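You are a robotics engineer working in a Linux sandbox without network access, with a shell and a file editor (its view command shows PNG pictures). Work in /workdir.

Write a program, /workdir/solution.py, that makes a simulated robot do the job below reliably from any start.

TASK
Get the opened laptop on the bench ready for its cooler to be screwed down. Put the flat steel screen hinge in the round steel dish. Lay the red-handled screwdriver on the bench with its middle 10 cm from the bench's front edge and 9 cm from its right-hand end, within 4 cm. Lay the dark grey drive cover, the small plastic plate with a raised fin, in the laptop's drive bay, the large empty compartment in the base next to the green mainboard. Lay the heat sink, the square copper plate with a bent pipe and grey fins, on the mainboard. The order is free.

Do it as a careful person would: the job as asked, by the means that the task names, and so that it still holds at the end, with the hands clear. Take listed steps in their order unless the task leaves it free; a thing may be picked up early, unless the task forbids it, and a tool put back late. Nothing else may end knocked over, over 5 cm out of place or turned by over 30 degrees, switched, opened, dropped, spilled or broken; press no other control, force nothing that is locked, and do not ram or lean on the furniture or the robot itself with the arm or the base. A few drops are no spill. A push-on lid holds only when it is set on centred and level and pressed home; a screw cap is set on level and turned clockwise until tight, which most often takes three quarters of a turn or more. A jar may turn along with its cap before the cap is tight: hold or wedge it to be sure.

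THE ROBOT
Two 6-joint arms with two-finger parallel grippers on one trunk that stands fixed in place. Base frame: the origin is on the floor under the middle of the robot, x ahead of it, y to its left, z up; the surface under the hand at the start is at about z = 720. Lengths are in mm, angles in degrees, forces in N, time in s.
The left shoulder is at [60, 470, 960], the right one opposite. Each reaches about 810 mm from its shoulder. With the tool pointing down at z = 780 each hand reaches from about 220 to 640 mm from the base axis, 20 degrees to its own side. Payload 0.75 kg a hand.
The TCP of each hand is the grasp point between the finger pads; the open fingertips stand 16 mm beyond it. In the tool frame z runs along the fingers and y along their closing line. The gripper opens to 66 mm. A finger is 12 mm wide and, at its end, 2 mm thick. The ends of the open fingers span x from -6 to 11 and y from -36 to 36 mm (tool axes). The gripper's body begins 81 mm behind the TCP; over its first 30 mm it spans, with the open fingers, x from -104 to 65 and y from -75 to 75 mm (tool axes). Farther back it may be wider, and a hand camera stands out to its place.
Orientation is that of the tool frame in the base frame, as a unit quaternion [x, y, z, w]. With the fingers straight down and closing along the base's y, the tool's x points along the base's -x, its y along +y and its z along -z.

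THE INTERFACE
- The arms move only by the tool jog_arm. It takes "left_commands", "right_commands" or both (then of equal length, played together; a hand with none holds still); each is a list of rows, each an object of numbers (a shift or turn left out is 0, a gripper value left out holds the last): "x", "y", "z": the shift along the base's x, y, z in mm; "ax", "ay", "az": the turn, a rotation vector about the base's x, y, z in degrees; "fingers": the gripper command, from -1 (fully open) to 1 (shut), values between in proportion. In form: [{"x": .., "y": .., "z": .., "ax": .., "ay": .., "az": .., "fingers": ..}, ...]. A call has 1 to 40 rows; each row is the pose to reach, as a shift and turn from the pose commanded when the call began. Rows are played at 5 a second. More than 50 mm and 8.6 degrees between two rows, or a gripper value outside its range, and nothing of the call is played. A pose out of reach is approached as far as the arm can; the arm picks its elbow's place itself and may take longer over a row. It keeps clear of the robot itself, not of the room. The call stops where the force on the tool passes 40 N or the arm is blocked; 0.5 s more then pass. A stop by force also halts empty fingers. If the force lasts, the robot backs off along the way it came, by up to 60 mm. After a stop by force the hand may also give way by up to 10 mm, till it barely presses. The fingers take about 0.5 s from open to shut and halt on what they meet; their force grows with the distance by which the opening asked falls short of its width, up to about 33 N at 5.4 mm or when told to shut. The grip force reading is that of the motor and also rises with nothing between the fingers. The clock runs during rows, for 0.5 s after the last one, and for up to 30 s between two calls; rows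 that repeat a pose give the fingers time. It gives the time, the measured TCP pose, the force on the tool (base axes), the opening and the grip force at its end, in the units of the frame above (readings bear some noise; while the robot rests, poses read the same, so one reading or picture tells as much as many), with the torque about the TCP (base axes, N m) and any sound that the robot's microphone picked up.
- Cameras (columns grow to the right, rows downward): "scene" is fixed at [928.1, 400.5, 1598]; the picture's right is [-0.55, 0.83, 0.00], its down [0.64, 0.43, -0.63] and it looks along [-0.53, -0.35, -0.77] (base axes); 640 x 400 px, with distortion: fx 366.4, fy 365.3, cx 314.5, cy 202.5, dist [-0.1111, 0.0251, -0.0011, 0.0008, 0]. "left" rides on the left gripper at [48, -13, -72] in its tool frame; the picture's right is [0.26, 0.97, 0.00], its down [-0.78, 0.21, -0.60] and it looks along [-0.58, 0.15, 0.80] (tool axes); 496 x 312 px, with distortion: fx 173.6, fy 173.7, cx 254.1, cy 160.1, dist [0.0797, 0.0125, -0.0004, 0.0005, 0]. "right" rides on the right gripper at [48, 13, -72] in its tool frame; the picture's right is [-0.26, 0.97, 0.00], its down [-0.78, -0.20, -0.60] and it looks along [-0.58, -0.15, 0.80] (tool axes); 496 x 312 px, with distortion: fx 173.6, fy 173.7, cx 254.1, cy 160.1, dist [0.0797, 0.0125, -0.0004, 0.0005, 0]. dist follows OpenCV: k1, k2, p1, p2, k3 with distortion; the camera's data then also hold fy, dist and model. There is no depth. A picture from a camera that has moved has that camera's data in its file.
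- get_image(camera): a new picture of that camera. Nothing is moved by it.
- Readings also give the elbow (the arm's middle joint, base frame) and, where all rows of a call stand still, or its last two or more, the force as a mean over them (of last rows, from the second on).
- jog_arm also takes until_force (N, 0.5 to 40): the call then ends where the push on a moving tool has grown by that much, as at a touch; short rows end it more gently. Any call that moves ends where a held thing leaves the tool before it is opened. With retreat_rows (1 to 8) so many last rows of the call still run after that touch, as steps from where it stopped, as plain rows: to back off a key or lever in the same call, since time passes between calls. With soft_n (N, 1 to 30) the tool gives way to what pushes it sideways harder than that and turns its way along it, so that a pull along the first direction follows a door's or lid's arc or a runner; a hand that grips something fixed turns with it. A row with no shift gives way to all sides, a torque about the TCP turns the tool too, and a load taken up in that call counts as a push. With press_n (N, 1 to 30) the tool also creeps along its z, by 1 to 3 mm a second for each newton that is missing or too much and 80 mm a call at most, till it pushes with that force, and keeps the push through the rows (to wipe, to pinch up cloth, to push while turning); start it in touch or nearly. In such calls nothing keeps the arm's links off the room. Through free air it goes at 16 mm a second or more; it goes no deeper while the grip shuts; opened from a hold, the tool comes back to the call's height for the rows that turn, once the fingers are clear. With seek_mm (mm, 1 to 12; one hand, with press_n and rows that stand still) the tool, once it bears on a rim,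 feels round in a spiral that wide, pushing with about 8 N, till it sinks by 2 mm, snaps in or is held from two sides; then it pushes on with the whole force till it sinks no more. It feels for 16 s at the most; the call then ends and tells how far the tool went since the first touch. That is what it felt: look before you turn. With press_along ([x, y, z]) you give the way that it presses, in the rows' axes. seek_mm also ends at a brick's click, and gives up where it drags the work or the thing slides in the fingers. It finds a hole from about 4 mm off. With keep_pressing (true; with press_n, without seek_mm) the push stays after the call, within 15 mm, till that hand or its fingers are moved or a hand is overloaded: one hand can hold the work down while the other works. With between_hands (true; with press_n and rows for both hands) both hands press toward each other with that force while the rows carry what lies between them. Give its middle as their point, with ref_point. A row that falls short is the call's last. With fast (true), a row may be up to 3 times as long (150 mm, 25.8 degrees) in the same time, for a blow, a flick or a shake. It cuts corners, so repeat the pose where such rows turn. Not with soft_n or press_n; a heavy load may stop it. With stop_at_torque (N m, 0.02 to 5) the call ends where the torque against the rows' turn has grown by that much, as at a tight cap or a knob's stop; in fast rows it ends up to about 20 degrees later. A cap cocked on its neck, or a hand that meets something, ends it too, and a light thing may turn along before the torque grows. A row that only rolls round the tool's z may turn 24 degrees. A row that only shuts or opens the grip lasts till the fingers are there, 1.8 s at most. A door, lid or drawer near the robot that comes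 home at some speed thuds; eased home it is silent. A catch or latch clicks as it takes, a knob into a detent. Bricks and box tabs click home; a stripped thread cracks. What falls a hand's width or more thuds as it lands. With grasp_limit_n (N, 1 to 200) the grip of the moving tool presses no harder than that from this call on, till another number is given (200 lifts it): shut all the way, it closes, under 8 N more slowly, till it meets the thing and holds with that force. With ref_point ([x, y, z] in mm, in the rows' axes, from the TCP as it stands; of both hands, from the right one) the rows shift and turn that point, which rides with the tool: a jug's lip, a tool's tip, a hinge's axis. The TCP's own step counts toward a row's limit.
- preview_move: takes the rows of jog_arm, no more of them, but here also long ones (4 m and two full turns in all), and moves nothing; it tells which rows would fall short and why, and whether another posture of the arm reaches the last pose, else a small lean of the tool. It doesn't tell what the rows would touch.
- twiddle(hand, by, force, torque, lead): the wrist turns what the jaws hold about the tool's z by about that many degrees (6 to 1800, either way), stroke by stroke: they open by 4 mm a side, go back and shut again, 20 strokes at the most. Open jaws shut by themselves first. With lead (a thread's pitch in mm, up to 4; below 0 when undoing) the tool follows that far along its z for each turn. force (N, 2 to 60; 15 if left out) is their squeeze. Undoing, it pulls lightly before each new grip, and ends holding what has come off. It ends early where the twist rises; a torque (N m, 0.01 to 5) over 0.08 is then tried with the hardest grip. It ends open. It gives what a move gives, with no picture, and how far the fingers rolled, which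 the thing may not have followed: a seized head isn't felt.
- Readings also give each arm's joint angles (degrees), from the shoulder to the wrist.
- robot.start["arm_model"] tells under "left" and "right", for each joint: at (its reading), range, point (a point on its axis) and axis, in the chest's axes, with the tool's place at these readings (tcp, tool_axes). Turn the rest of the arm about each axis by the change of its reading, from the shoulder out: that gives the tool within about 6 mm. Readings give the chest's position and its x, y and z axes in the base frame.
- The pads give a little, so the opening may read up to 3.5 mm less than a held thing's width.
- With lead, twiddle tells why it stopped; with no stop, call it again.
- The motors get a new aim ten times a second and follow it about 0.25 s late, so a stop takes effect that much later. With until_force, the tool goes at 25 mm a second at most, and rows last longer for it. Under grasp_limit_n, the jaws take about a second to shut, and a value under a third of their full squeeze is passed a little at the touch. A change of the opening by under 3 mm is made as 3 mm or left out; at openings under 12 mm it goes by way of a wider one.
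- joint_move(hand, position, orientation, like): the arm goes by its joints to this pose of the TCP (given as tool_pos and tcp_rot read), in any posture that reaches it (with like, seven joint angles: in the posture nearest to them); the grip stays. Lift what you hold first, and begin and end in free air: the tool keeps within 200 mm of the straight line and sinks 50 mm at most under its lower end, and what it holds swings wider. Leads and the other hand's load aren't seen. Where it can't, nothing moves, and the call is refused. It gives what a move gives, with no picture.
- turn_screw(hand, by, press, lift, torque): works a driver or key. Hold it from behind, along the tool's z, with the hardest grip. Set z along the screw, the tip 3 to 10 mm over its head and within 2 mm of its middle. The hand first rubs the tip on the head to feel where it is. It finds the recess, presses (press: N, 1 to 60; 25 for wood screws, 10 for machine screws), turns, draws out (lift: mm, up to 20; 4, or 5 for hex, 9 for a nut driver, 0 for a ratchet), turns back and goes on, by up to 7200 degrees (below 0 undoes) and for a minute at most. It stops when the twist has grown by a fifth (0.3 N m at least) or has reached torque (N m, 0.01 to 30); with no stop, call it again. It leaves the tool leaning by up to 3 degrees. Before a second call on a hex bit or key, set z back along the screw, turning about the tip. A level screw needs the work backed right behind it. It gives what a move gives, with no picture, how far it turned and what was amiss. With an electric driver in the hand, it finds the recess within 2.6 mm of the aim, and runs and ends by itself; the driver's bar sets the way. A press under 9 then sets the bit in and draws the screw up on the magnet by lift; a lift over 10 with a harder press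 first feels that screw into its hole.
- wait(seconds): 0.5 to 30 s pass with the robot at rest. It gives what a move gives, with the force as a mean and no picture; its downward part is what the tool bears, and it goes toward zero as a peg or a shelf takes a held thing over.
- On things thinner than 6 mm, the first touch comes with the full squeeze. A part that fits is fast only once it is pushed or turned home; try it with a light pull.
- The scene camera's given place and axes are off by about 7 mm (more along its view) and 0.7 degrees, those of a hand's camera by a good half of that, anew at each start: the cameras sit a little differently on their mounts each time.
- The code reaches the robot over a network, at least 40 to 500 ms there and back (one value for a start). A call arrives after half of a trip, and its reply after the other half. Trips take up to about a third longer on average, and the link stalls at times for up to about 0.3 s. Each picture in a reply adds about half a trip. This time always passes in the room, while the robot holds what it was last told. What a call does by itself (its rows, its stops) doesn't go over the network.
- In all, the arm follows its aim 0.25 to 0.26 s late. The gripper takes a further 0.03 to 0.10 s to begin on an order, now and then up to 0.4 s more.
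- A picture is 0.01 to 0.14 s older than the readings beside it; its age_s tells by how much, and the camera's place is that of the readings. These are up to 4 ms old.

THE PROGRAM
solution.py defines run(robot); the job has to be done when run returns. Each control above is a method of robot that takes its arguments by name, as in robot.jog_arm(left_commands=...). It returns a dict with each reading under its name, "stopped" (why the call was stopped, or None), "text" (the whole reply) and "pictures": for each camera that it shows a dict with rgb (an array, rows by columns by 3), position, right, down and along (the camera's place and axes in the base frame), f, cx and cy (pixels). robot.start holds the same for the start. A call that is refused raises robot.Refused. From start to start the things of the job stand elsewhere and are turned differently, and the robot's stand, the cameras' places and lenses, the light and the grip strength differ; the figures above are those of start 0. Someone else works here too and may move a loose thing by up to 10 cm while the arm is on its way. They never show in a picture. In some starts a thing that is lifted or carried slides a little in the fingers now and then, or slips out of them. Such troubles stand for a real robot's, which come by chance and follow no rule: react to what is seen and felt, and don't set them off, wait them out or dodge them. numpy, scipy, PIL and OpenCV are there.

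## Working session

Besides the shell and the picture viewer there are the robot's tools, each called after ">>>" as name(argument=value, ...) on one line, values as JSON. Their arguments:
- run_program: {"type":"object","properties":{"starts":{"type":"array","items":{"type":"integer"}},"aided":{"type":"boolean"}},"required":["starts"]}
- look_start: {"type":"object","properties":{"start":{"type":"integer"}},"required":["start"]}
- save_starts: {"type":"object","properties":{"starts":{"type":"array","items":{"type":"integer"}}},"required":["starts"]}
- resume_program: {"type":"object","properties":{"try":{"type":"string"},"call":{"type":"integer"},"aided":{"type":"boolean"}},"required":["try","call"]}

Start 0 reads:
time_s: 0.0
left_tool_pos: [269.7, 106.5, 1065.0]
left_tcp_rot: [0.001, 1.0, 0.005, -0.004]
left_contact_force: [0.6, -1.6, -0.1]
left_moment: [0.01, 0.0, -0.01]
left_gripper_width: 65.9
left_gripper_force: 0.1
left_joint angles: [60.0, 12.5, 0.0, 72.7, 0.0, 95.5, 59.9]
left_elbow: [122.1, 363.0, 1240.1]
right_tool_pos: [330.5, -127.5, 1010.5]
right_tcp_rot: [0.0, 1.0, -0.005, -0.004]
right_contact_force: [-0.5, -0.5, -0.2]
right_moment: [-0.01, -0.04, -0.05]
right_gripper_width: 65.9
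right_gripper_force: 0.1
right_joint angles: [51.7, 16.0, 0.0, 78.2, 0.0, 86.6, 51.6]
right_elbow: [147.2, -360.1, 1232.1]
chest position: [-0.1, 0.1, 959.9]
chest axes: [[1.0, -0.0002, 0.0], [0.0002, 1.0, 0.0], [0.0, 0.0, 1.0]]
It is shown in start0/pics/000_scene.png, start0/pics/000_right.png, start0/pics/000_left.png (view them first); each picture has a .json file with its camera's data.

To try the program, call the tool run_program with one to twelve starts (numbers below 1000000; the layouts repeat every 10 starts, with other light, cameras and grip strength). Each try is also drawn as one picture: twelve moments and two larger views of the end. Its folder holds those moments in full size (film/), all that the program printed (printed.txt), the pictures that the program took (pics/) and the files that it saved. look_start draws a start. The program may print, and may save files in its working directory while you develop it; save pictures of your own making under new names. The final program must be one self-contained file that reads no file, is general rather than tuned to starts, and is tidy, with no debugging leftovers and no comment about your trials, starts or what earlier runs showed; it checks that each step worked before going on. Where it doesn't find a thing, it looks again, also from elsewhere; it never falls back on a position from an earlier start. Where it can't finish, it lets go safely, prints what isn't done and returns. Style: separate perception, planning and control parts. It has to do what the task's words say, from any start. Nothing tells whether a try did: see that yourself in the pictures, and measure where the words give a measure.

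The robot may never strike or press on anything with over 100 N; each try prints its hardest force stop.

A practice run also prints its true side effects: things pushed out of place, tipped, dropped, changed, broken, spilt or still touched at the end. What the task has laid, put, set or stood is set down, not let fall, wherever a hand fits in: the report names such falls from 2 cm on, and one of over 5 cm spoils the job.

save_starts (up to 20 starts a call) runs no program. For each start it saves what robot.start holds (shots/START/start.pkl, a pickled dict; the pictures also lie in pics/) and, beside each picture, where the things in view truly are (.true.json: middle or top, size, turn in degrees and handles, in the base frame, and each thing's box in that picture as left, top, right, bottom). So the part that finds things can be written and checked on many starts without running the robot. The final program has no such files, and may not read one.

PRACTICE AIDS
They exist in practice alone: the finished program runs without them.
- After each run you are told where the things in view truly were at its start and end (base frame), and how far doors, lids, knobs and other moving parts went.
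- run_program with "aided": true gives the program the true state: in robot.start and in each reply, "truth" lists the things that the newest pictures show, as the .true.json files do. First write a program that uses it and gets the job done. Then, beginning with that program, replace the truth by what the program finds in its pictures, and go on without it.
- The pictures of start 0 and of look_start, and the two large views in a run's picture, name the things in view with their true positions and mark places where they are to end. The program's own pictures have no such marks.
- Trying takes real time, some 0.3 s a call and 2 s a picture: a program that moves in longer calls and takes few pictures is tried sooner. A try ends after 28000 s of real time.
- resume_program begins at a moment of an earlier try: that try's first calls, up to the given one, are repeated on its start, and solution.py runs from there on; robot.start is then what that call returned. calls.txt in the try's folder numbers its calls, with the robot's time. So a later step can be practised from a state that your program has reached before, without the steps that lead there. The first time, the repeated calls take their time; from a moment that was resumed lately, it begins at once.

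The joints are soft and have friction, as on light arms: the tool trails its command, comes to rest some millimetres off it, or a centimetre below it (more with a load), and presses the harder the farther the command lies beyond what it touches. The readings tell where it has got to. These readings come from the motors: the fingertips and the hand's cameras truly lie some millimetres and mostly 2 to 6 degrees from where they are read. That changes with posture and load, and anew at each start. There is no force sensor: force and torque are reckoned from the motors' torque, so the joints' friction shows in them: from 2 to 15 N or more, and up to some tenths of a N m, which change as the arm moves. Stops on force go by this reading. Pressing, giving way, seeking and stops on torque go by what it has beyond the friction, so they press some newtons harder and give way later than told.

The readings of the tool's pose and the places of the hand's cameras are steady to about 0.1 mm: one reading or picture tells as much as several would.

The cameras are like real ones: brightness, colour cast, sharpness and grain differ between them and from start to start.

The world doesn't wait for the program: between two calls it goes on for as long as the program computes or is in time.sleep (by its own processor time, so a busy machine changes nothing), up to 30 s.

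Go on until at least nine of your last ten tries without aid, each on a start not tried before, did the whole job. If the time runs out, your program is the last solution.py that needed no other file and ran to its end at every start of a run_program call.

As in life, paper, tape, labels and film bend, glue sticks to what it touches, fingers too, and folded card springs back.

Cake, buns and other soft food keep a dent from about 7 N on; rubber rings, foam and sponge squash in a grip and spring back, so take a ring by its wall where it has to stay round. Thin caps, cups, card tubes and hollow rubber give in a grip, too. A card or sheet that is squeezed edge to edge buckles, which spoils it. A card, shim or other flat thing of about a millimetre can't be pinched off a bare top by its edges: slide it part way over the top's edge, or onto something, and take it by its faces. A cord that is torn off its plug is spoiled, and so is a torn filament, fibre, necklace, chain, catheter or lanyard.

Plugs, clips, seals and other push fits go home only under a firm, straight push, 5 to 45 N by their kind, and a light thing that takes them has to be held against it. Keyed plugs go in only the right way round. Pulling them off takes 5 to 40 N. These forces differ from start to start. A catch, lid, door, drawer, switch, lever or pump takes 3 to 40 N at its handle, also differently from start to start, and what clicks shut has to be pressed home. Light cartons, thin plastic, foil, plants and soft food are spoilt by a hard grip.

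```bash
cd /workdir; ls -laR . | head -50; cat start0/pics/*.json; nproc; free -g; python3 -c "import cv2, scipy, numpy; print(cv2.__version__, scipy.__version__, numpy.__version__)"; pip list 2>/dev/null
```

```text
.:
total 16
drwxr-xr-x  4 agent agent 4096 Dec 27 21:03 .
drwxr-xr-x 22 root  root  4096 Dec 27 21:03 ..
drwxr-xr-x  2 agent agent 4096 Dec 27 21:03 pics
drwxr-xr-x  3 agent agent 4096 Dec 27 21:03 start0

./pics:
total 8
drwxr-xr-x 2 agent agent 4096 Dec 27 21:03 .
drwxr-xr-x 4 agent agent 4096 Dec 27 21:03 ..

./start0:
total 12
drwxr-xr-x 3 agent agent 4096 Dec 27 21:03 .
drwxr-xr-x 4 agent agent 4096 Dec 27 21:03 ..
drwxr-xr-x 2 agent agent 4096 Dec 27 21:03 pics

./start0/pics:
total 840
drwxr-xr-x 2 agent agent   4096 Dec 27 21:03 .
drwxr-xr-x 3 agent agent   4096 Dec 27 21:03 ..
-rw-r--r-- 1 agent agent    272 Jan  1  1970 000_left.json
-rw-r--r-- 1 agent agent 210199 Jan  1  1970 000_left.png
-rw-r--r-- 1 agent agent    276 Jan  1  1970 000_right.json
-rw-r--r-- 1 agent agent 212298 Jan  1  1970 000_right.png
-rw-r--r-- 1 agent agent    273 Jan  1  1970 000_scene.json
-rw-r--r-- 1 agent agent 412324 Jan  1  1970 000_scene.png
{"position": [222.0, 93.1, 1138.6], "right": [-0.2548, 0.9669, 0.0122], "down": [0.7789, 0.1978, 0.5951], "along": [0.573, 0.1612, -0.8036], "f": 173.6, "cx": 254.1, "cy": 160.1, "fy": 173.7, "dist": [0.0797, 0.0125, -0.0004, 0.0005, 0], "model": "radial", "age_s": 0.116}{"position": [282.8, -113.9, 1082.0], "right": [0.255, 0.9668, -0.0116], "down": [0.7801, -0.1986, 0.5932], "along": [0.5713, -0.1604, -0.8049], "f": 173.6, "cx": 254.1, "cy": 160.1, "fy": 173.7, "dist": [0.0797, 0.0125, -0.0004, 0.0005, 0], "model": "radial", "age_s": 0.107}{"position": [928.1, 400.5, 1598.0], "right": [-0.5531, 0.8331, 0.0], "down": [0.644, 0.4275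, -0.6345], "along": [-0.5286, -0.3509, -0.773], "f": 366.4, "cx": 314.5, "cy": 202.5, "fy": 365.3, "dist": [-0.1111, 0.0251, -0.0011, 0.0008, 0], "model": "radial", "age_s": 0.099}2
               total        used        free      shared  buff/cache   available
Mem:               3           0           3           0           0           3
Swap:              0           0           0
4.12.0 1.16.1 2.3.5
```

View /workdir/start0/pics/000_scene.png

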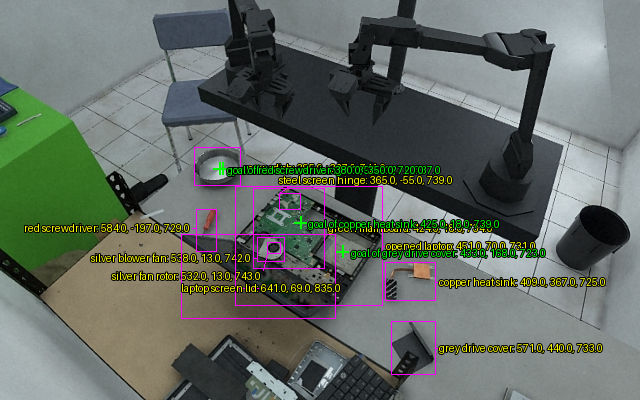

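View /workdir/start0/pics/000_right.png

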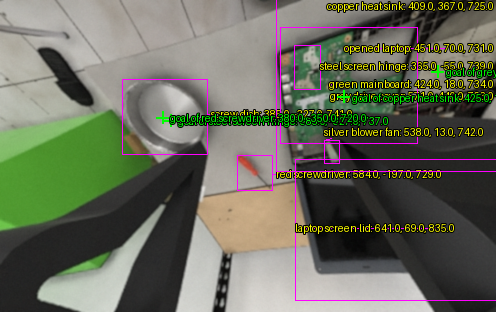

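View /workdir/start0/pics/000_left.png

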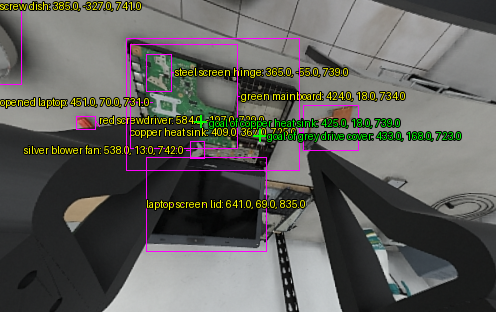

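>>> save_starts(starts=[0,1,2,3,4,5,6,7,8,9,10,11,12,13,14,15,16,17,18,19])

```text
shots/0: start.pkl, pics/000_scene.true.json, pics/000_right.true.json, pics/000_left.true.json
shots/1: start.pkl, pics/000_scene.true.json, pics/000_right.true.json, pics/000_left.true.json
shots/2: start.pkl, pics/000_scene.true.json, pics/000_right.true.json, pics/000_left.true.json
shots/3: start.pkl, pics/000_scene.true.json, pics/000_right.true.json, pics/000_left.true.json
shots/4: start.pkl, pics/000_scene.true.json, pics/000_right.true.json, pics/000_left.true.json
shots/5: start.pkl, pics/000_scene.true.json, pics/000_right.true.json, pics/000_left.true.json
shots/6: start.pkl, pics/000_scene.true.json, pics/000_right.true.json, pics/000_left.true.json
shots/7: start.pkl, pics/000_scene.true.json, pics/000_right.true.json, pics/000_left.true.json
shots/8: start.pkl, pics/000_scene.true.json, pics/000_right.true.json, pics/000_left.true.json
shots/9: start.pkl, pics/000_scene.true.json, pics/000_right.true.json, pics/000_left.true.json
shots/10: start.pkl, pics/000_scene.true.json, pics/000_right.true.json, pics/000_left.true.json
shots/11: start.pkl, pics/000_scene.true.json, pics/000_right.true.json, pics/000_left.true.json
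shots/12: start.pkl, pics/000_scene.true.json, pics/000_right.true.json, pics/000_left.true.json
shots/13: start.pkl, pics/000_scene.true.json, pics/000_right.true.json, pics/000_left.true.json
shots/14: start.pkl, pics/000_scene.true.json, pics/000_right.true.json, pics/000_left.true.json
shots/15: start.pkl, pics/000_scene.true.json, pics/000_right.true.json, pics/000_left.true.json
shots/16: start.pkl, pics/000_scene.true.json, pics/000_right.true.json, pics/000_left.true.json
shots/17: start.pkl, pics/000_scene.true.json, pics/000_right.true.json, pics/000_left.true.json
shots/18: start.pkl, pics/000_scene.true.json, pics/000_right.true.json, pics/000_left.true.json
shots/19: start.pkl, pics/000_scene.true.json, pics/000_right.true.json, pics/000_left.true.json
```

```bash
cd /workdir; ls -R shots/0; cat shots/0/pics/000_scene.true.json; python3 -c "
import pickle
d=pickle.load(open('shots/0/start.pkl','rb'))
for k,v in d.items():
    if k=='pictures':
        for c,p in v.items(): print(c,{a:(b.shape if hasattr(b,'shape') else b) for a,b in p.items()})
    else: print(k,v)
"
```

```text
shots/0:
pics
start.pkl

shots/0/pics:
000_left.json
000_left.png
000_left.true.json
000_right.json
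000_right.png
000_right.true.json
000_scene.json
000_scene.png
000_scene.true.json
{"time_s": 0.0, "things": [{"name": "steel screen hinge", "centre": [365.0, -55.0, 739.0], "size": [45.0, 66.0, 7.0], "yaw": -90.0, "tilt": 0, "foot_top_z": [736.0, 742.0], "box": [279, 193, 300, 209]}, {"name": "screw dish", "centre": [385.0, -327.0, 741.0], "size": [150.0, 146.0, 42.0], "yaw": 144.0, "tilt": 0, "foot_top_z": [720.0, 762.0], "box": [194, 147, 240, 185]}, {"name": "red screwdriver", "centre": [584.0, -197.0, 729.0], "size": [145.0, 17.0, 19.0], "yaw": -157.0, "tilt": 1, "foot_top_z": [719.0, 739.0], "box": [196, 209, 216, 251]}, {"name": "repair bench", "top": [638.0, 383.0, 720.0], "size": [1643.0, 725.0], "yaw": -90.0}, {"name": "grey drive cover", "centre": [571.0, 440.0, 733.0], "size": [100.0, 66.0, 26.0], "yaw": -121.0, "tilt": 0, "foot_top_z": [720.0, 746.0], "box": [391, 321, 435, 374]}, {"name": "laptop drive bay", "top": [433.0, 168.0, 723.0], "size": [116.0, 96.0], "yaw": -90.0}, {"name": "copper heat sink", "centre": [409.0, 367.0, 725.0], "size": [130.0, 115.0, 12.0], "yaw": -66.0, "tilt": 0, "foot_top_z": [719.0, 731.0], "box": [385, 262, 435, 300]}, {"name": "green mainboard", "centre": [424.0, 18.0, 734.0], "size": [226.0, 186.0, 12.0], "yaw": -90.0, "tilt": 0, "foot_top_z": [728.0, 740.0], "box": [253, 188, 324, 268]}, {"name": "silver fan rotor", "centre": [532.0, 13.0, 743.0], "moves": "turns", "axis": [0.0, 0.0, 1.0], "pivot": [532.0, 13.0, 738.0], "now": 0.0, "shut_open": [0.0, 360.0], "box": [267, 242, 280, 253]}, {"name": "silver blower fan", "centre": [538.0, 13.0, 742.0], "size": [62.0, 62.0, 9.0], "yaw": -76.0, "tilt": 0, "foot_top_z": [738.0, 747.0], "box": [257, 237, 284, 261]}, {"name": "opened laptop", "centre": [451.0, 70.0, 731.0], "size": [340.0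, 251.0, 23.0], "yaw": -90.0, "tilt": 0, "foot_top_z": [720.0, 743.0], "box": [235, 186, 382, 305]}, {"name": "laptop screen lid", "centre": [641.0, 69.0, 835.0], "handles": [[700.0, 70.0, 924.0]], "moves": "turns", "axis": [0.0, 1.0, 0.0], "pivot": [576.0, 70.0, 741.0], "now": 124.0, "shut_open": [0.0, 124.0], "box": [181, 234, 335, 318]}]}stopped None
text time_s: 0.0
left_tool_pos: [269.7, 106.5, 1065.0]
left_tcp_rot: [0.001, 1.0, 0.005, -0.004]
left_contact_force: [0.6, -1.6, -0.1]
left_moment: [0.01, 0.0, -0.01]
left_gripper_width: 65.9
left_gripper_force: 0.1
left_joint angles: [60.0, 12.5, 0.0, 72.7, 0.0, 95.5, 59.9]
left_elbow: [122.1, 363.0, 1240.1]
right_tool_pos: [330.5, -127.5, 1010.5]
right_tcp_rot: [0.0, 1.0, -0.005, -0.004]
right_contact_force: [-0.5, -0.5, -0.2]
right_moment: [-0.01, -0.04, -0.05]
right_gripper_width: 65.9
right_gripper_force: 0.1
right_joint angles: [51.7, 16.0, 0.0, 78.2, 0.0, 86.6, 51.6]
right_elbow: [147.2, -360.1, 1232.1]
chest position: [-0.1, 0.1, 959.9]
chest axes: [[1.0, -0.0002, 0.0], [0.0002, 1.0, 0.0], [0.0, 0.0, 1.0]]
time_s 0.0
left_tool_pos [269.7, 106.5, 1065.0]
left_tcp_rot [0.001, 1.0, 0.005, -0.004]
left_contact_force [0.6, -1.6, -0.1]
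left_moment [0.01, 0.0, -0.01]
left_gripper_width 65.9
left_gripper_force 0.1
left_joint angles [60.0, 12.5, 0.0, 72.7, 0.0, 95.5, 59.9]
left_elbow [122.1, 363.0, 1240.1]
right_tool_pos [330.5, -127.5, 1010.5]
right_tcp_rot [0.0, 1.0, -0.005, -0.004]
right_contact_force [-0.5, -0.5, -0.2]
right_moment [-0.01, -0.04, -0.05]
right_gripper_width 65.9
right_gripper_force 0.1
right_joint angles [51.7, 16.0, 0.0, 78.2, 0.0, 86.6, 51.6]
right_elbow [147.2, -360.1, 1232.1]
chest position [-0.1, 0.1, 959.9]
chest axes [[1.0, -0.0002, 0.0], [0.0002, 1.0, 0.0], [0.0, 0.0, 1.0]]
scene {'position': (3,), 'right': (3,), 'down': (3,), 'along': (3,), 'f': 366.4, 'cx': 314.5, 'cy': 202.5, 'fy': 365.3, 'dist': (5,), 'model': 'radial', 'age_s': 0.099, 'rgb': (400, 640, 3)}
right {'position': (3,), 'right': (3,), 'down': (3,), 'along': (3,), 'f': 173.6, 'cx': 254.1, 'cy': 160.1, 'fy': 173.7, 'dist': (5,), 'model': 'radial', 'age_s': 0.107, 'rgb': (312, 496, 3)}
left {'position': (3,), 'right': (3,), 'down': (3,), 'along': (3,), 'f': 173.6, 'cx': 254.1, 'cy': 160.1, 'fy': 173.7, 'dist': (5,), 'model': 'radial', 'age_s': 0.116, 'rgb': (312, 496, 3)}
arm_model {'left': {'at': [60.0, 12.55, 0.0, 72.71, 0.05, 95.46, 59.85], 'range': [[-175.0, 175.0], [-104.0, 70.0], [0.0, 0.0], [2.0, 178.0], [-175.0, 175.0], [-105.0, 126.0], [-175.0, 175.0]], 'point': [[60.0, 470.0, -48.0], [60.0, 470.0, 0.0], [60.0, 470.0, 0.0], [121.6, 363.2, 279.9], [221.3, 190.6, 296.4], [271.1, 104.3, 304.7], [270.4, 105.4, 200.0]], 'axis': [[0.0, 0.0, -1.0], [0.8661, 0.4999, 0.0], [0.0, 0.0, 0.0], [0.8661, 0.4999, 0.0], [-0.4982, 0.8631, -0.0827], [0.8661, 0.4999, -0.0008], [0.0069, -0.0104, 0.9999]], 'slides': [False, False, False, False, False, False, False], 'tcp': [269.8, 106.4, 105.0], 'tool_axes': [[-1.0, 0.0019, 0.0061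], [0.0019, 0.9999, 0.0104], [-0.0061, 0.0104, -0.9999]]}, 'right': {'at': [51.71, 16.0, 0.0, 78.17, 0.01, 86.65, 51.64], 'range': [[-175.0, 175.0], [-104.0, 70.0], [0.0, 0.0], [2.0, 178.0], [-175.0, 175.0], [-105.0, 126.0], [-175.0, 175.0]], 'point': [[60.0, -470.0, -48.1], [60.0, -470.0, 0.0], [60.0, -470.0, 0.0], [146.7, -360.2, 272.0], [270.3, -203.6, 257.4], [332.1, -125.3, 250.2], [331.2, -126.5, 145.4]], 'axis': [[0.0, 0.0, 1.0], [-0.7848, 0.6197, 0.0], [0.0, 0.0, 0.0], [-0.7848, 0.6197, 0.0], [0.618, 0.7828, -0.0727], [-0.7848, 0.6197, 0.0002], [-0.009, -0.0111, -0.9999]], 'slides': [False, False, False, False, False, False, False], 'tcp': [330.4, -127.5, 50.4], 'tool_axes': [[-1.0, -0.0003, 0.0082], [-0.0004, 0.9999, -0.0111], [-0.0082, -0.0111, -0.9999]]}}
```

```bash
cd /workdir; python3 -c "
import json,pickle
for s in range(20):
    print('---',s)
    d=pickle.load(open(f'shots/{s}/start.pkl','rb'))
    print(d['left_tool_pos'],d['right_tool_pos'],d['scene']['position'].round(0),d['scene']['along'].round(2), d['scene']['f'], d['left']['f'], d['chest position'])
    seen=set()
    for c in ['scene','left','right']:
      for t in json.load(open(f'shots/{s}/pics/000_{c}.true.json'))['things']:
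        if t['name'] in seen: continue
        seen.add(t['name'])
        print('  ',c[0],t['name'],t.get('centre',t.get('top')),t.get('size'),t.get('yaw'),t.get('tilt'),t.get('foot_top_z'),t.get('now',''))
" | head -150
```

```text
--- 0Traceback (most recent call last):
  File "<string>", line 6, in <module>
    print(d['left_tool_pos'],d['right_tool_pos'],d['scene']['position'].round(0),d['scene']['along'].round(2), d['scene']['f'], d['left']['f'], d['chest position'])
                                                 ~^^^^^^^^^
KeyError: 'scene'
```

```bash
cd /workdir; mkdir -p dev; python3 -c "
import cv2,numpy as np
for k in range(2):
  ims=[cv2.imread(f'shots/{s}/pics/000_scene.png') for s in range(k*6,k*6+6)]
  cv2.imwrite(f'dev/m{k}.png',np.vstack([np.hstack(ims[i*2:i*2+2]) for i in range(3)]))
"
```

```text
(no output)
```

View /workdir/dev/m0.png

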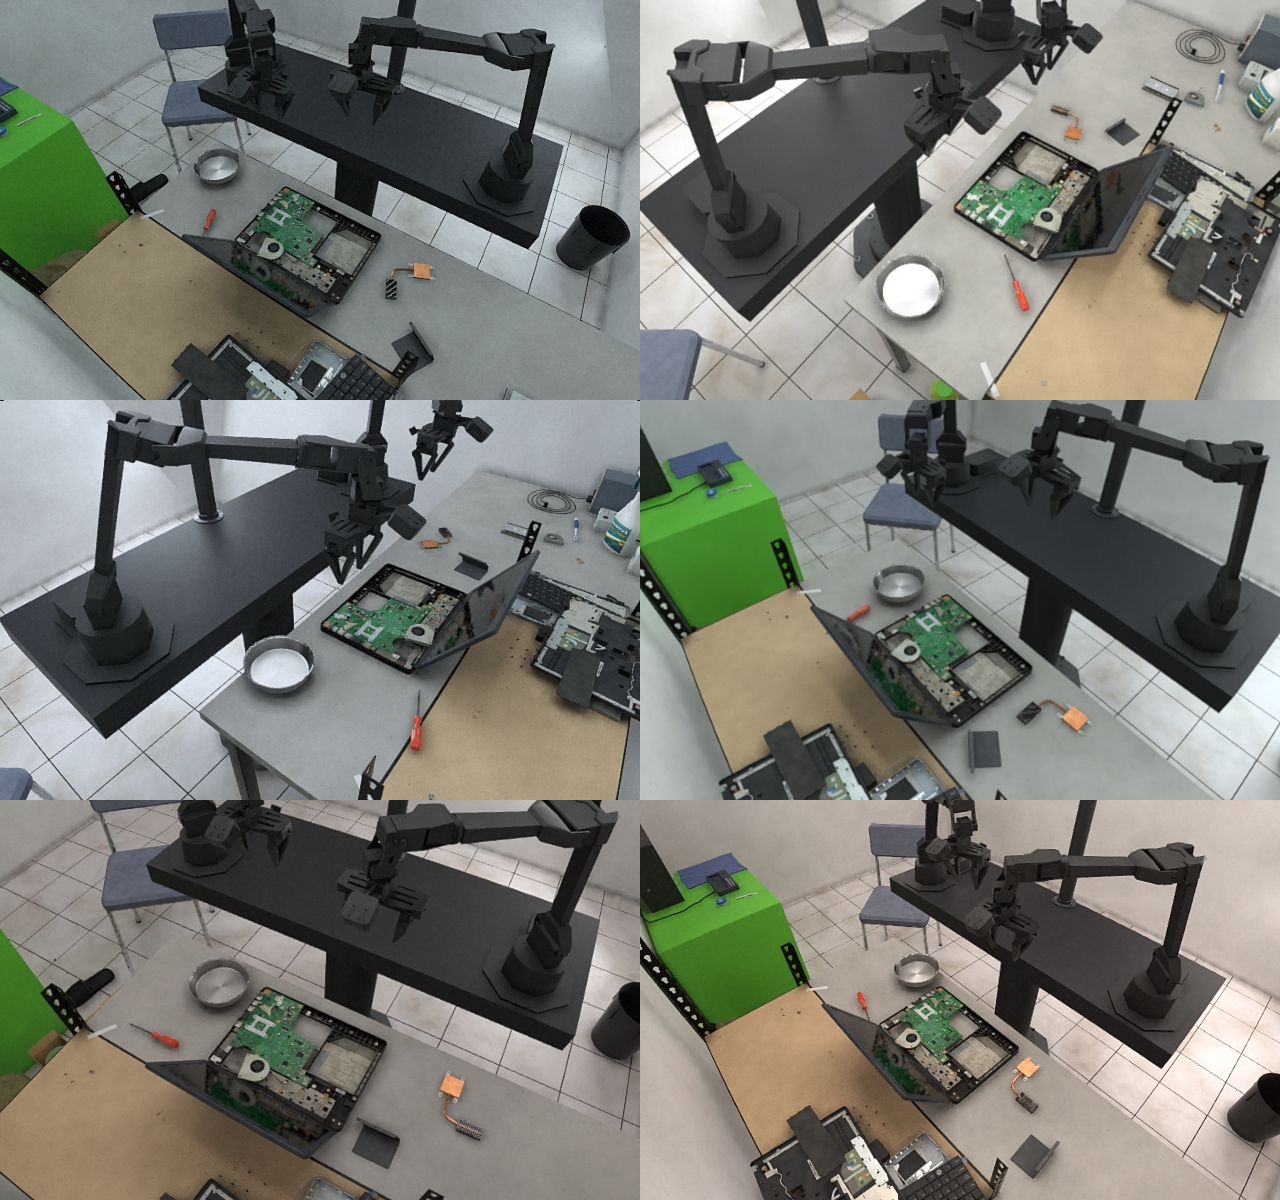

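View /workdir/dev/m1.png

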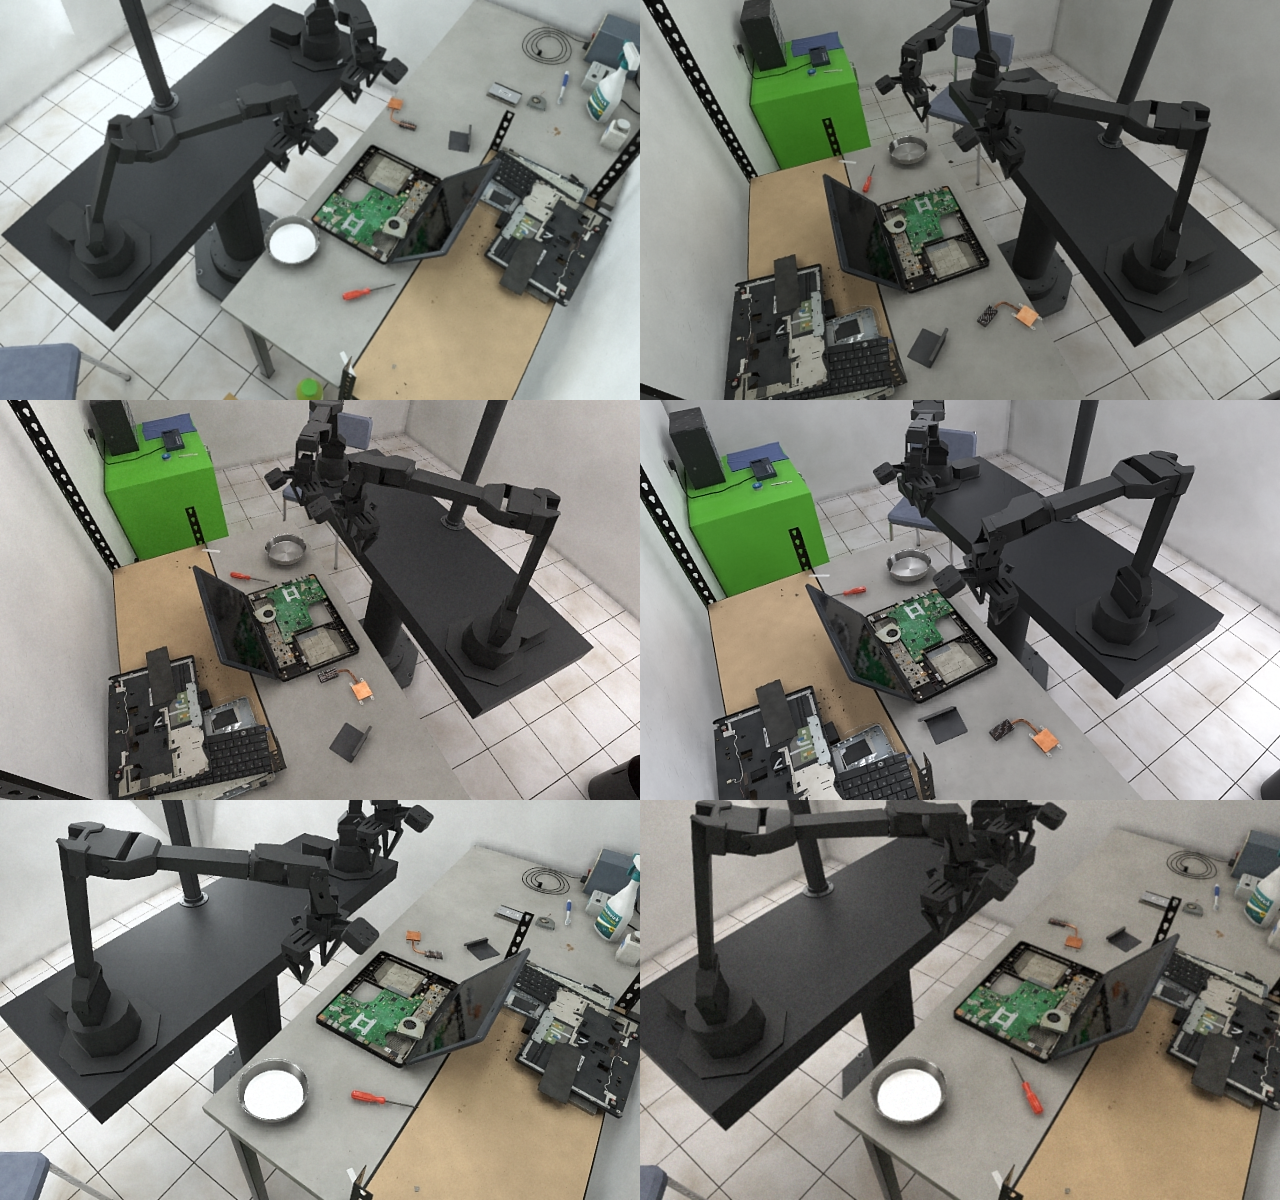

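```bash
cd /workdir; python3 -c "
import json,pickle
for s in range(12):
    print('---',s)
    d=pickle.load(open(f'shots/{s}/start.pkl','rb'));p=d['pictures']
    print(d['left_tool_pos'],d['right_tool_pos'],p['scene']['position'].round(0),p['scene']['along'].round(2), p['scene']['f'], p['left']['f'], d['chest position'])
    seen=set()
    for c in ['scene','left','right']:
      for t in json.load(open(f'shots/{s}/pics/000_{c}.true.json'))['things']:
        if t['name'] in seen or 'rotor' in t['name']: continue
        seen.add(t['name'])
        print('  ',c[0],t['name'],t.get('centre',t.get('top')),t.get('size'),t.get('yaw'),t.get('tilt'),t.get('foot_top_z'),t.get('now',''))
" 
```

```text
--- 0
[269.7, 106.5, 1065.0] [330.5, -127.5, 1010.5] [ 928.  400. 1598.] [-0.53 -0.35 -0.77] 366.4 173.6 [-0.1, 0.1, 959.9]
   s steel screen hinge [365.0, -55.0, 739.0] [45.0, 66.0, 7.0] -90.0 0 [736.0, 742.0] 
   s screw dish [385.0, -327.0, 741.0] [150.0, 146.0, 42.0] 144.0 0 [720.0, 762.0] 
   s red screwdriver [584.0, -197.0, 729.0] [145.0, 17.0, 19.0] -157.0 1 [719.0, 739.0] 
   s repair bench [638.0, 383.0, 720.0] [1643.0, 725.0] -90.0 None None 
   s grey drive cover [571.0, 440.0, 733.0] [100.0, 66.0, 26.0] -121.0 0 [720.0, 746.0] 
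   s laptop drive bay [433.0, 168.0, 723.0] [116.0, 96.0] -90.0 None None 
   s copper heat sink [409.0, 367.0, 725.0] [130.0, 115.0, 12.0] -66.0 0 [719.0, 731.0] 
   s green mainboard [424.0, 18.0, 734.0] [226.0, 186.0, 12.0] -90.0 0 [728.0, 740.0] 
   s silver blower fan [538.0, 13.0, 742.0] [62.0, 62.0, 9.0] -76.0 0 [738.0, 747.0] 
   s opened laptop [451.0, 70.0, 731.0] [340.0, 251.0, 23.0] -90.0 0 [720.0, 743.0] 
   s laptop screen lid [641.0, 69.0, 835.0] None None None None 124.0
--- 1
[370.6, 193.8, 1000.0] [324.6, -141.1, 1013.2] [ 666. -556. 1585.] [-0.34  0.46 -0.82] 405.1 173.6 [-0.1, -0.1, 960.0]
   s steel screen hinge [365.0, -55.0, 739.0] [45.0, 66.0, 7.0] -90.0 0 [736.0, 742.0] 
   s screw dish [383.0, -329.0, 741.0] [150.0, 146.0, 42.0] -164.0 0 [720.0, 762.0] 
   s red screwdriver [558.0, -172.0, 729.0] [145.0, 17.0, 19.0] -38.0 1 [719.0, 739.0] 
   s repair bench [638.0, 383.0, 720.0] [1643.0, 725.0] -90.0 None None 
   s grey drive cover [567.0, 423.0, 733.0] [100.0, 66.0, 26.0] -107.0 0 [720.0, 746.0] 
   s laptop drive bay [433.0, 168.0, 723.0] [116.0, 96.0] -90.0 None None 
   s copper heat sink [407.0, 355.0, 725.0] [130.0, 115.0, 12.0] 102.0 0 [719.0, 731.0] 
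   s green mainboard [424.0, 18.0, 734.0] [226.0, 186.0, 12.0] -90.0 0 [728.0, 740.0] 
   s opened laptop [451.0, 70.0, 731.0] [340.0, 251.0, 23.0] -90.0 0 [720.0, 743.0] 
   s laptop screen lid [641.0, 69.0, 835.0] None None None None 124.0
   s silver blower fan [538.0, 13.0, 742.0] [62.0, 62.0, 9.0] -76.0 0 [738.0, 747.0] 
--- 2
[364.6, 205.4, 1048.4] [387.6, -155.5, 981.0] [ 704. -684. 1388.] [-0.47  0.61 -0.64] 407.5 173.6 [-0.0, 0.1, 960.0]
   s steel screen hinge [315.0, -55.0, 739.0] [45.0, 66.0, 7.0] -90.0 0 [736.0, 742.0] 
   s screw dish [290.0, -262.0, 741.0] [150.0, 146.0, 42.0] 14.0 0 [720.0, 762.0] 
   s red screwdriver [585.0, -194.0, 729.0] [145.0, 17.0, 19.0] -67.0 1 [719.0, 739.0] 
   s repair bench [588.0, 383.0, 720.0] [1643.0, 725.0] -90.0 None None 
   s grey drive cover [475.0, 379.0, 733.0] [100.0, 66.0, 26.0] 175.0 0 [720.0, 746.0] 
   s laptop drive bay [383.0, 168.0, 723.0] [116.0, 96.0] -90.0 None None 
   s copper heat sink [319.0, 482.0, 725.0] [130.0, 115.0, 12.0] 45.0 0 [719.0, 731.0] 
   s green mainboard [374.0, 18.0, 734.0] [226.0, 186.0, 12.0] -90.0 0 [728.0, 740.0] 
   s silver blower fan [488.0, 13.0, 742.0] [62.0, 62.0, 9.0] -76.0 0 [738.0, 747.0] 
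   s laptop screen lid [591.0, 69.0, 835.0] None None None None 124.0
   s opened laptop [401.0, 70.0, 731.0] [340.0, 251.0, 23.0] -90.0 0 [720.0, 743.0] 
   s white ribbon cable [582.0, -381.0, 721.0] None None None None 
   s small steel bracket [676.0, -321.0, 721.0] [10.0, 9.0, 2.0] -60.0 0 [720.0, 722.0] 
   s white antenna wire [644.0, 254.0, 721.0] None None None None 
--- 3
[273.9, 96.7, 1073.2] [370.4, -194.5, 1002.2] [ 884.  559. 1522.] [-0.45 -0.54 -0.71] 398.8 173.6 [0.1, 0.0, 960.0]
   s steel screen hinge [415.0, -55.0, 739.0] [45.0, 66.0, 7.0] -90.0 0 [736.0, 742.0] 
   s screw dish [464.0, -213.0, 741.0] [150.0, 146.0, 42.0] -158.0 0 [720.0, 762.0] 
   s red screwdriver [646.0, -194.0, 729.0] [145.0, 17.0, 19.0] -173.0 1 [719.0, 739.0] 
   s repair bench [688.0, 383.0, 720.0] [1643.0, 725.0] -90.0 None None 
   s grey drive cover [609.0, 319.0, 733.0] [100.0, 66.0, 26.0] 52.0 0 [720.0, 746.0] 
   s laptop drive bay [483.0, 168.0, 723.0] [116.0, 96.0] -90.0 None None 
   s copper heat sink [438.0, 363.0, 725.0] [130.0, 115.0, 12.0] -87.0 0 [719.0, 731.0] 
   s green mainboard [474.0, 18.0, 734.0] [226.0, 186.0, 12.0] -90.0 0 [728.0, 740.0] 
   s silver blower fan [588.0, 13.0, 742.0] [62.0, 62.0, 9.0] -76.0 0 [738.0, 747.0] 
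   s opened laptop [501.0, 70.0, 731.0] [340.0, 251.0, 23.0] -90.0 0 [720.0, 743.0] 
   s laptop screen lid [691.0, 69.0, 835.0] None None None None 124.0
--- 4
[314.3, 164.4, 1053.0] [262.4, -123.5, 1070.7] [ 886.  348. 1627.] [-0.52 -0.29 -0.8 ] 450.1 173.6 [-0.0, 0.1, 960.0]
   s steel screen hinge [365.0, -55.0, 739.0] [45.0, 66.0, 7.0] -90.0 0 [736.0, 742.0] 
   s screw dish [381.0, -199.0, 741.0] [150.0, 146.0, 42.0] -94.0 0 [720.0, 762.0] 
   s red screwdriver [577.0, -259.0, 729.0] [145.0, 17.0, 19.0] 95.0 1 [719.0, 739.0] 
   s repair bench [638.0, 383.0, 720.0] [1643.0, 725.0] -90.0 None None 
   s grey drive cover [559.0, 309.0, 733.0] [100.0, 66.0, 26.0] -88.0 0 [720.0, 746.0] 
   s laptop drive bay [433.0, 168.0, 723.0] [116.0, 96.0] -90.0 None None 
   s copper heat sink [383.0, 446.0, 725.0] [130.0, 115.0, 12.0] 2.0 0 [719.0, 731.0] 
   s green mainboard [424.0, 18.0, 734.0] [226.0, 186.0, 12.0] -90.0 0 [728.0, 740.0] 
   s opened laptop [451.0, 70.0, 731.0] [340.0, 251.0, 23.0] -90.0 0 [720.0, 743.0] 
   s laptop screen lid [641.0, 69.0, 835.0] None None None None 124.0
   s silver blower fan [538.0, 13.0, 742.0] [62.0, 62.0, 9.0] -76.0 0 [738.0, 747.0] 
--- 5
[374.8, 185.7, 1023.1] [286.1, -47.5, 1066.5] [ 893.  586. 1532.] [-0.45 -0.5  -0.74] 350.7 173.6 [0.0, -0.1, 960.0]
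   s steel screen hinge [415.0, -5.0, 739.0] [45.0, 66.0, 7.0] -90.0 0 [736.0, 742.0] 
   s screw dish [395.0, -149.0, 741.0] [150.0, 146.0, 42.0] 9.0 0 [720.0, 762.0] 
   s red screwdriver [612.0, -137.0, 729.0] [145.0, 17.0, 19.0] -108.0 1 [719.0, 739.0] 
   s repair bench [688.0, 434.0, 720.0] [1643.0, 725.0] -90.0 None None 
   s grey drive cover [569.0, 501.0, 733.0] [100.0, 66.0, 26.0] -176.0 0 [720.0, 746.0] 
   s laptop drive bay [483.0, 218.0, 723.0] [116.0, 96.0] -90.0 None None 
   s copper heat sink [434.0, 377.0, 725.0] [130.0, 115.0, 12.0] 1.0 0 [719.0, 731.0] 
   s green mainboard [474.0, 68.0, 734.0] [226.0, 186.0, 12.0] -90.0 0 [728.0, 740.0] 
   s opened laptop [501.0, 120.0, 731.0] [340.0, 251.0, 23.0] -90.0 0 [720.0, 743.0] 
   s laptop screen lid [691.0, 120.0, 835.0] None None None None 124.0
   s silver blower fan [588.0, 63.0, 742.0] [62.0, 62.0, 9.0] -76.0 0 [738.0, 747.0] 
--- 6
[367.5, 200.3, 1024.5] [346.6, -72.6, 1010.9] [ 800. -640. 1903.] [-0.31  0.46 -0.83] 489.4 173.6 [-0.1, -0.1, 959.9]
   s steel screen hinge [415.0, -5.0, 739.0] [45.0, 66.0, 7.0] -90.0 0 [736.0, 742.0] 
   s screw dish [379.0, -138.0, 741.0] [150.0, 146.0, 42.0] 1.0 0 [720.0, 762.0] 
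   s red screwdriver [625.0, -137.0, 729.0] [145.0, 17.0, 19.0] -131.0 1 [719.0, 739.0] 
   s repair bench [688.0, 433.0, 720.0] [1643.0, 725.0] -90.0 None None 
   s grey drive cover [595.0, 478.0, 733.0] [100.0, 66.0, 26.0] 111.0 0 [720.0, 746.0] 
   s laptop drive bay [483.0, 218.0, 723.0] [116.0, 96.0] -90.0 None None 
   s copper heat sink [389.0, 477.0, 725.0] [130.0, 115.0, 12.0] -77.0 0 [719.0, 731.0] 
   s green mainboard [474.0, 68.0, 734.0] [226.0, 186.0, 12.0] -90.0 0 [728.0, 740.0] 
   s opened laptop [501.0, 120.0, 731.0] [340.0, 251.0, 23.0] -90.0 0 [720.0, 743.0] 
   s laptop screen lid [691.0, 119.0, 835.0] None None None None 124.0
   s silver blower fan [588.0, 63.0, 742.0] [62.0, 62.0, 9.0] -76.0 0 [738.0, 747.0] 
--- 7
[326.2, 138.6, 1006.6] [429.3, -216.4, 973.0] [ 664.  683. 1545.] [-0.25 -0.62 -0.74] 339.0 173.6 [-0.0, -0.0, 959.9]
   s steel screen hinge [415.0, -55.0, 739.0] [45.0, 66.0, 7.0] -90.0 0 [736.0, 742.0] 
   s screw dish [451.0, -325.0, 741.0] [150.0, 146.0, 42.0] 168.0 0 [720.0, 762.0] 
   s red screwdriver [620.0, -251.0, 729.0] [145.0, 17.0, 19.0] 64.0 1 [719.0, 739.0] 
   s repair bench [688.0, 383.0, 720.0] [1643.0, 725.0] -90.0 None None 
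   s grey drive cover [617.0, 388.0, 733.0] [100.0, 66.0, 26.0] -137.0 0 [720.0, 746.0] 
   s laptop drive bay [483.0, 168.0, 723.0] [116.0, 96.0] -90.0 None None 
   s copper heat sink [400.0, 407.0, 725.0] [130.0, 115.0, 12.0] -62.0 0 [719.0, 731.0] 
   s green mainboard [474.0, 18.0, 734.0] [226.0, 186.0, 12.0] -90.0 0 [728.0, 740.0] 
   s opened laptop [501.0, 70.0, 731.0] [340.0, 251.0, 23.0] -90.0 0 [720.0, 743.0] 
   s silver blower fan [588.0, 13.0, 742.0] [62.0, 62.0, 9.0] -76.0 0 [738.0, 747.0] 
   s white ribbon cable [682.0, -381.0, 721.0] None None None None 
   s laptop screen lid [691.0, 69.0, 835.0] None None None None 124.0
--- 8
[315.0, 162.2, 1043.0] [346.6, -71.2, 1002.2] [ 658.  696. 1593.] [-0.25 -0.58 -0.78] 339.3 173.6 [-0.1, 0.1, 960.1]
   s steel screen hinge [365.0, -5.0, 739.0] [45.0, 66.0, 7.0] -90.0 0 [736.0, 742.0] 
   s screw dish [377.0, -192.0, 741.0] [150.0, 146.0, 42.0] -93.0 0 [720.0, 762.0] 
   s red screwdriver [538.0, -124.0, 729.0] [145.0, 17.0, 19.0] -38.0 1 [719.0, 739.0] 
   s grey drive cover [469.0, 505.0, 733.0] [100.0, 66.0, 26.0] -148.0 0 [720.0, 746.0] 
   s laptop drive bay [433.0, 218.0, 723.0] [116.0, 96.0] -90.0 None None 
   s copper heat sink [416.0, 371.0, 725.0] [130.0, 115.0, 12.0] -90.0 0 [719.0, 731.0] 
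   s green mainboard [424.0, 68.0, 734.0] [226.0, 186.0, 12.0] -90.0 0 [728.0, 740.0] 
   s silver blower fan [538.0, 63.0, 742.0] [62.0, 62.0, 9.0] -76.0 0 [738.0, 747.0] 
   s opened laptop [451.0, 120.0, 731.0] [340.0, 251.0, 23.0] -90.0 0 [720.0, 743.0] 
   s laptop screen lid [641.0, 119.0, 835.0] None None None None 124.0
--- 9
[393.8, 359.0, 979.3] [350.3, -49.9, 1012.7] [ 744.  808. 1539.] [-0.37 -0.62 -0.69] 379.7 173.6 [0.0, 0.1, 960.1]
   s steel screen hinge [365.0, 45.0, 739.0] [45.0, 66.0, 7.0] -90.0 0 [736.0, 742.0] 
   s screw dish [356.0, -136.0, 741.0] [150.0, 146.0, 42.0] -56.0 0 [720.0, 762.0] 
   s red screwdriver [591.0, -138.0, 729.0] [145.0, 17.0, 19.0] 167.0 1 [719.0, 739.0] 
   s repair bench [638.0, 483.0, 720.0] [1643.0, 725.0] -90.0 None None 
   s grey drive cover [548.0, 425.0, 733.0] [100.0, 66.0, 26.0] -7.0 0 [720.0, 746.0] 
   s laptop drive bay [433.0, 268.0, 723.0] [116.0, 96.0] -90.0 None None 
   s copper heat sink [402.0, 551.0, 725.0] [130.0, 115.0, 12.0] -86.0 0 [719.0, 731.0] 
   s green mainboard [424.0, 118.0, 734.0] [226.0, 186.0, 12.0] -90.0 0 [728.0, 740.0] 
   s opened laptop [451.0, 170.0, 731.0] [340.0, 251.0, 23.0] -90.0 0 [720.0, 743.0] 
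   s laptop screen lid [641.0, 169.0, 835.0] None None None None 124.0
   s silver blower fan [538.0, 113.0, 742.0] [62.0, 62.0, 9.0] -76.0 0 [738.0, 747.0] 
   s white antenna wire [694.0, 354.0, 721.0] None None None None 
--- 10
[312.8, 166.7, 1052.8] [380.1, -174.2, 978.9] [ 729. -641. 1484.] [-0.4   0.56 -0.72] 396.4 173.6 [-0.1, -0.2, 960.2]
   s steel screen hinge [365.0, -55.0, 739.0] [45.0, 66.0, 7.0] -90.0 0 [736.0, 742.0] 
   s screw dish [385.0, -327.0, 741.0] [150.0, 146.0, 42.0] 144.0 0 [720.0, 762.0] 
   s red screwdriver [584.0, -197.0, 729.0] [145.0, 17.0, 19.0] -157.0 1 [719.0, 739.0] 
   s repair bench [638.0, 383.0, 720.0] [1643.0, 725.0] -90.0 None None 
   s grey drive cover [571.0, 440.0, 733.0] [100.0, 66.0, 26.0] -121.0 0 [720.0, 746.0] 
   s laptop drive bay [433.0, 168.0, 723.0] [116.0, 96.0] -90.0 None None 
   s copper heat sink [409.0, 367.0, 725.0] [130.0, 115.0, 12.0] -66.0 0 [719.0, 731.0] 
   s green mainboard [424.0, 18.0, 734.0] [226.0, 186.0, 12.0] -90.0 0 [728.0, 740.0] 
   s silver blower fan [538.0, 13.0, 742.0] [62.0, 62.0, 9.0] -76.0 0 [738.0, 747.0] 
   s opened laptop [451.0, 70.0, 731.0] [340.0, 251.0, 23.0] -90.0 0 [720.0, 743.0] 
   s laptop screen lid [641.0, 69.0, 835.0] None None None None 124.0
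   s white ribbon cable [632.0, -381.0, 721.0] None None None None 
--- 11
[320.4, 151.2, 1014.9] [335.8, -112.0, 997.3] [ 710. -655. 1460.] [-0.4   0.57 -0.72] 424.5 173.6 [0.0, 0.0, 960.0]
   s steel screen hinge [365.0, -55.0, 739.0] [45.0, 66.0, 7.0] -90.0 0 [736.0, 742.0] 
   s screw dish [383.0, -329.0, 741.0] [150.0, 146.0, 42.0] -164.0 0 [720.0, 762.0] 
   s red screwdriver [558.0, -172.0, 729.0] [145.0, 17.0, 19.0] -38.0 1 [719.0, 739.0] 
   s repair bench [638.0, 383.0, 720.0] [1643.0, 725.0] -90.0 None None 
   s grey drive cover [567.0, 423.0, 733.0] [100.0, 66.0, 26.0] -107.0 0 [720.0, 746.0] 
   s laptop drive bay [433.0, 168.0, 723.0] [116.0, 96.0] -90.0 None None 
   s copper heat sink [407.0, 355.0, 725.0] [130.0, 115.0, 12.0] 102.0 0 [719.0, 731.0] 
   s green mainboard [424.0, 18.0, 734.0] [226.0, 186.0, 12.0] -90.0 0 [728.0, 740.0] 
   s opened laptop [451.0, 70.0, 731.0] [340.0, 251.0, 23.0] -90.0 0 [720.0, 743.0] 
   s silver blower fan [538.0, 13.0, 742.0] [62.0, 62.0, 9.0] -76.0 0 [738.0, 747.0] 
   s laptop screen lid [641.0, 69.0, 835.0] None None None None 124.0
```

>>> look_start(start=1)

```text
time_s: 0.0
left_tool_pos: [370.6, 193.8, 1000.0]
left_tcp_rot: [0.0, 1.0, 0.003, -0.004]
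left_contact_force: [-1.1, 0.5, -1.1]
left_moment: [-0.03, 0.01, 0.0]
left_gripper_width: 66.1
left_gripper_force: 0.1
left_joint angles: [41.6, 12.0, 0.0, 85.9, 0.0, 82.7, 41.5]
left_elbow: [150.1, 390.0, 1241.0]
right_tool_pos: [324.6, -141.1, 1013.2]
right_tcp_rot: [-0.001, 1.0, -0.005, -0.003]
right_contact_force: [0.1, 0.5, 0.2]
right_moment: [0.05, 0.0, 0.03]
right_gripper_width: 66.1
right_gripper_force: 0.2
right_joint angles: [51.3, 13.0, 0.0, 81.9, -0.1, 85.8, 51.1]
right_elbow: [139.1, -371.9, 1238.9]
chest position: [-0.1, -0.1, 960.0]
chest axes: [[1.0, -0.0002, 0.0], [0.0002, 1.0, 0.0], [0.0, 0.0, 1.0]]
pictures: runs/002_start1/pics/000_scene.png, runs/002_start1/pics/000_right.png, runs/002_start1/pics/000_left.png
```

```bash
cd /workdir; python3 -c "
import cv2,numpy as np
ims=[cv2.imread(f'shots/{s}/pics/000_{c}.png') for s in (1,2,9) for c in ('left','right')]
m=np.vstack([np.hstack(ims[i*2:i*2+2]) for i in range(3)])
cv2.imwrite('dev/m.png',cv2.resize(m,None,fx=1.4,fy=1.4,interpolation=cv2.INTER_CUBIC))
"; ls; ls pics
```

```text
dev
pics
runs
shots
start0
```

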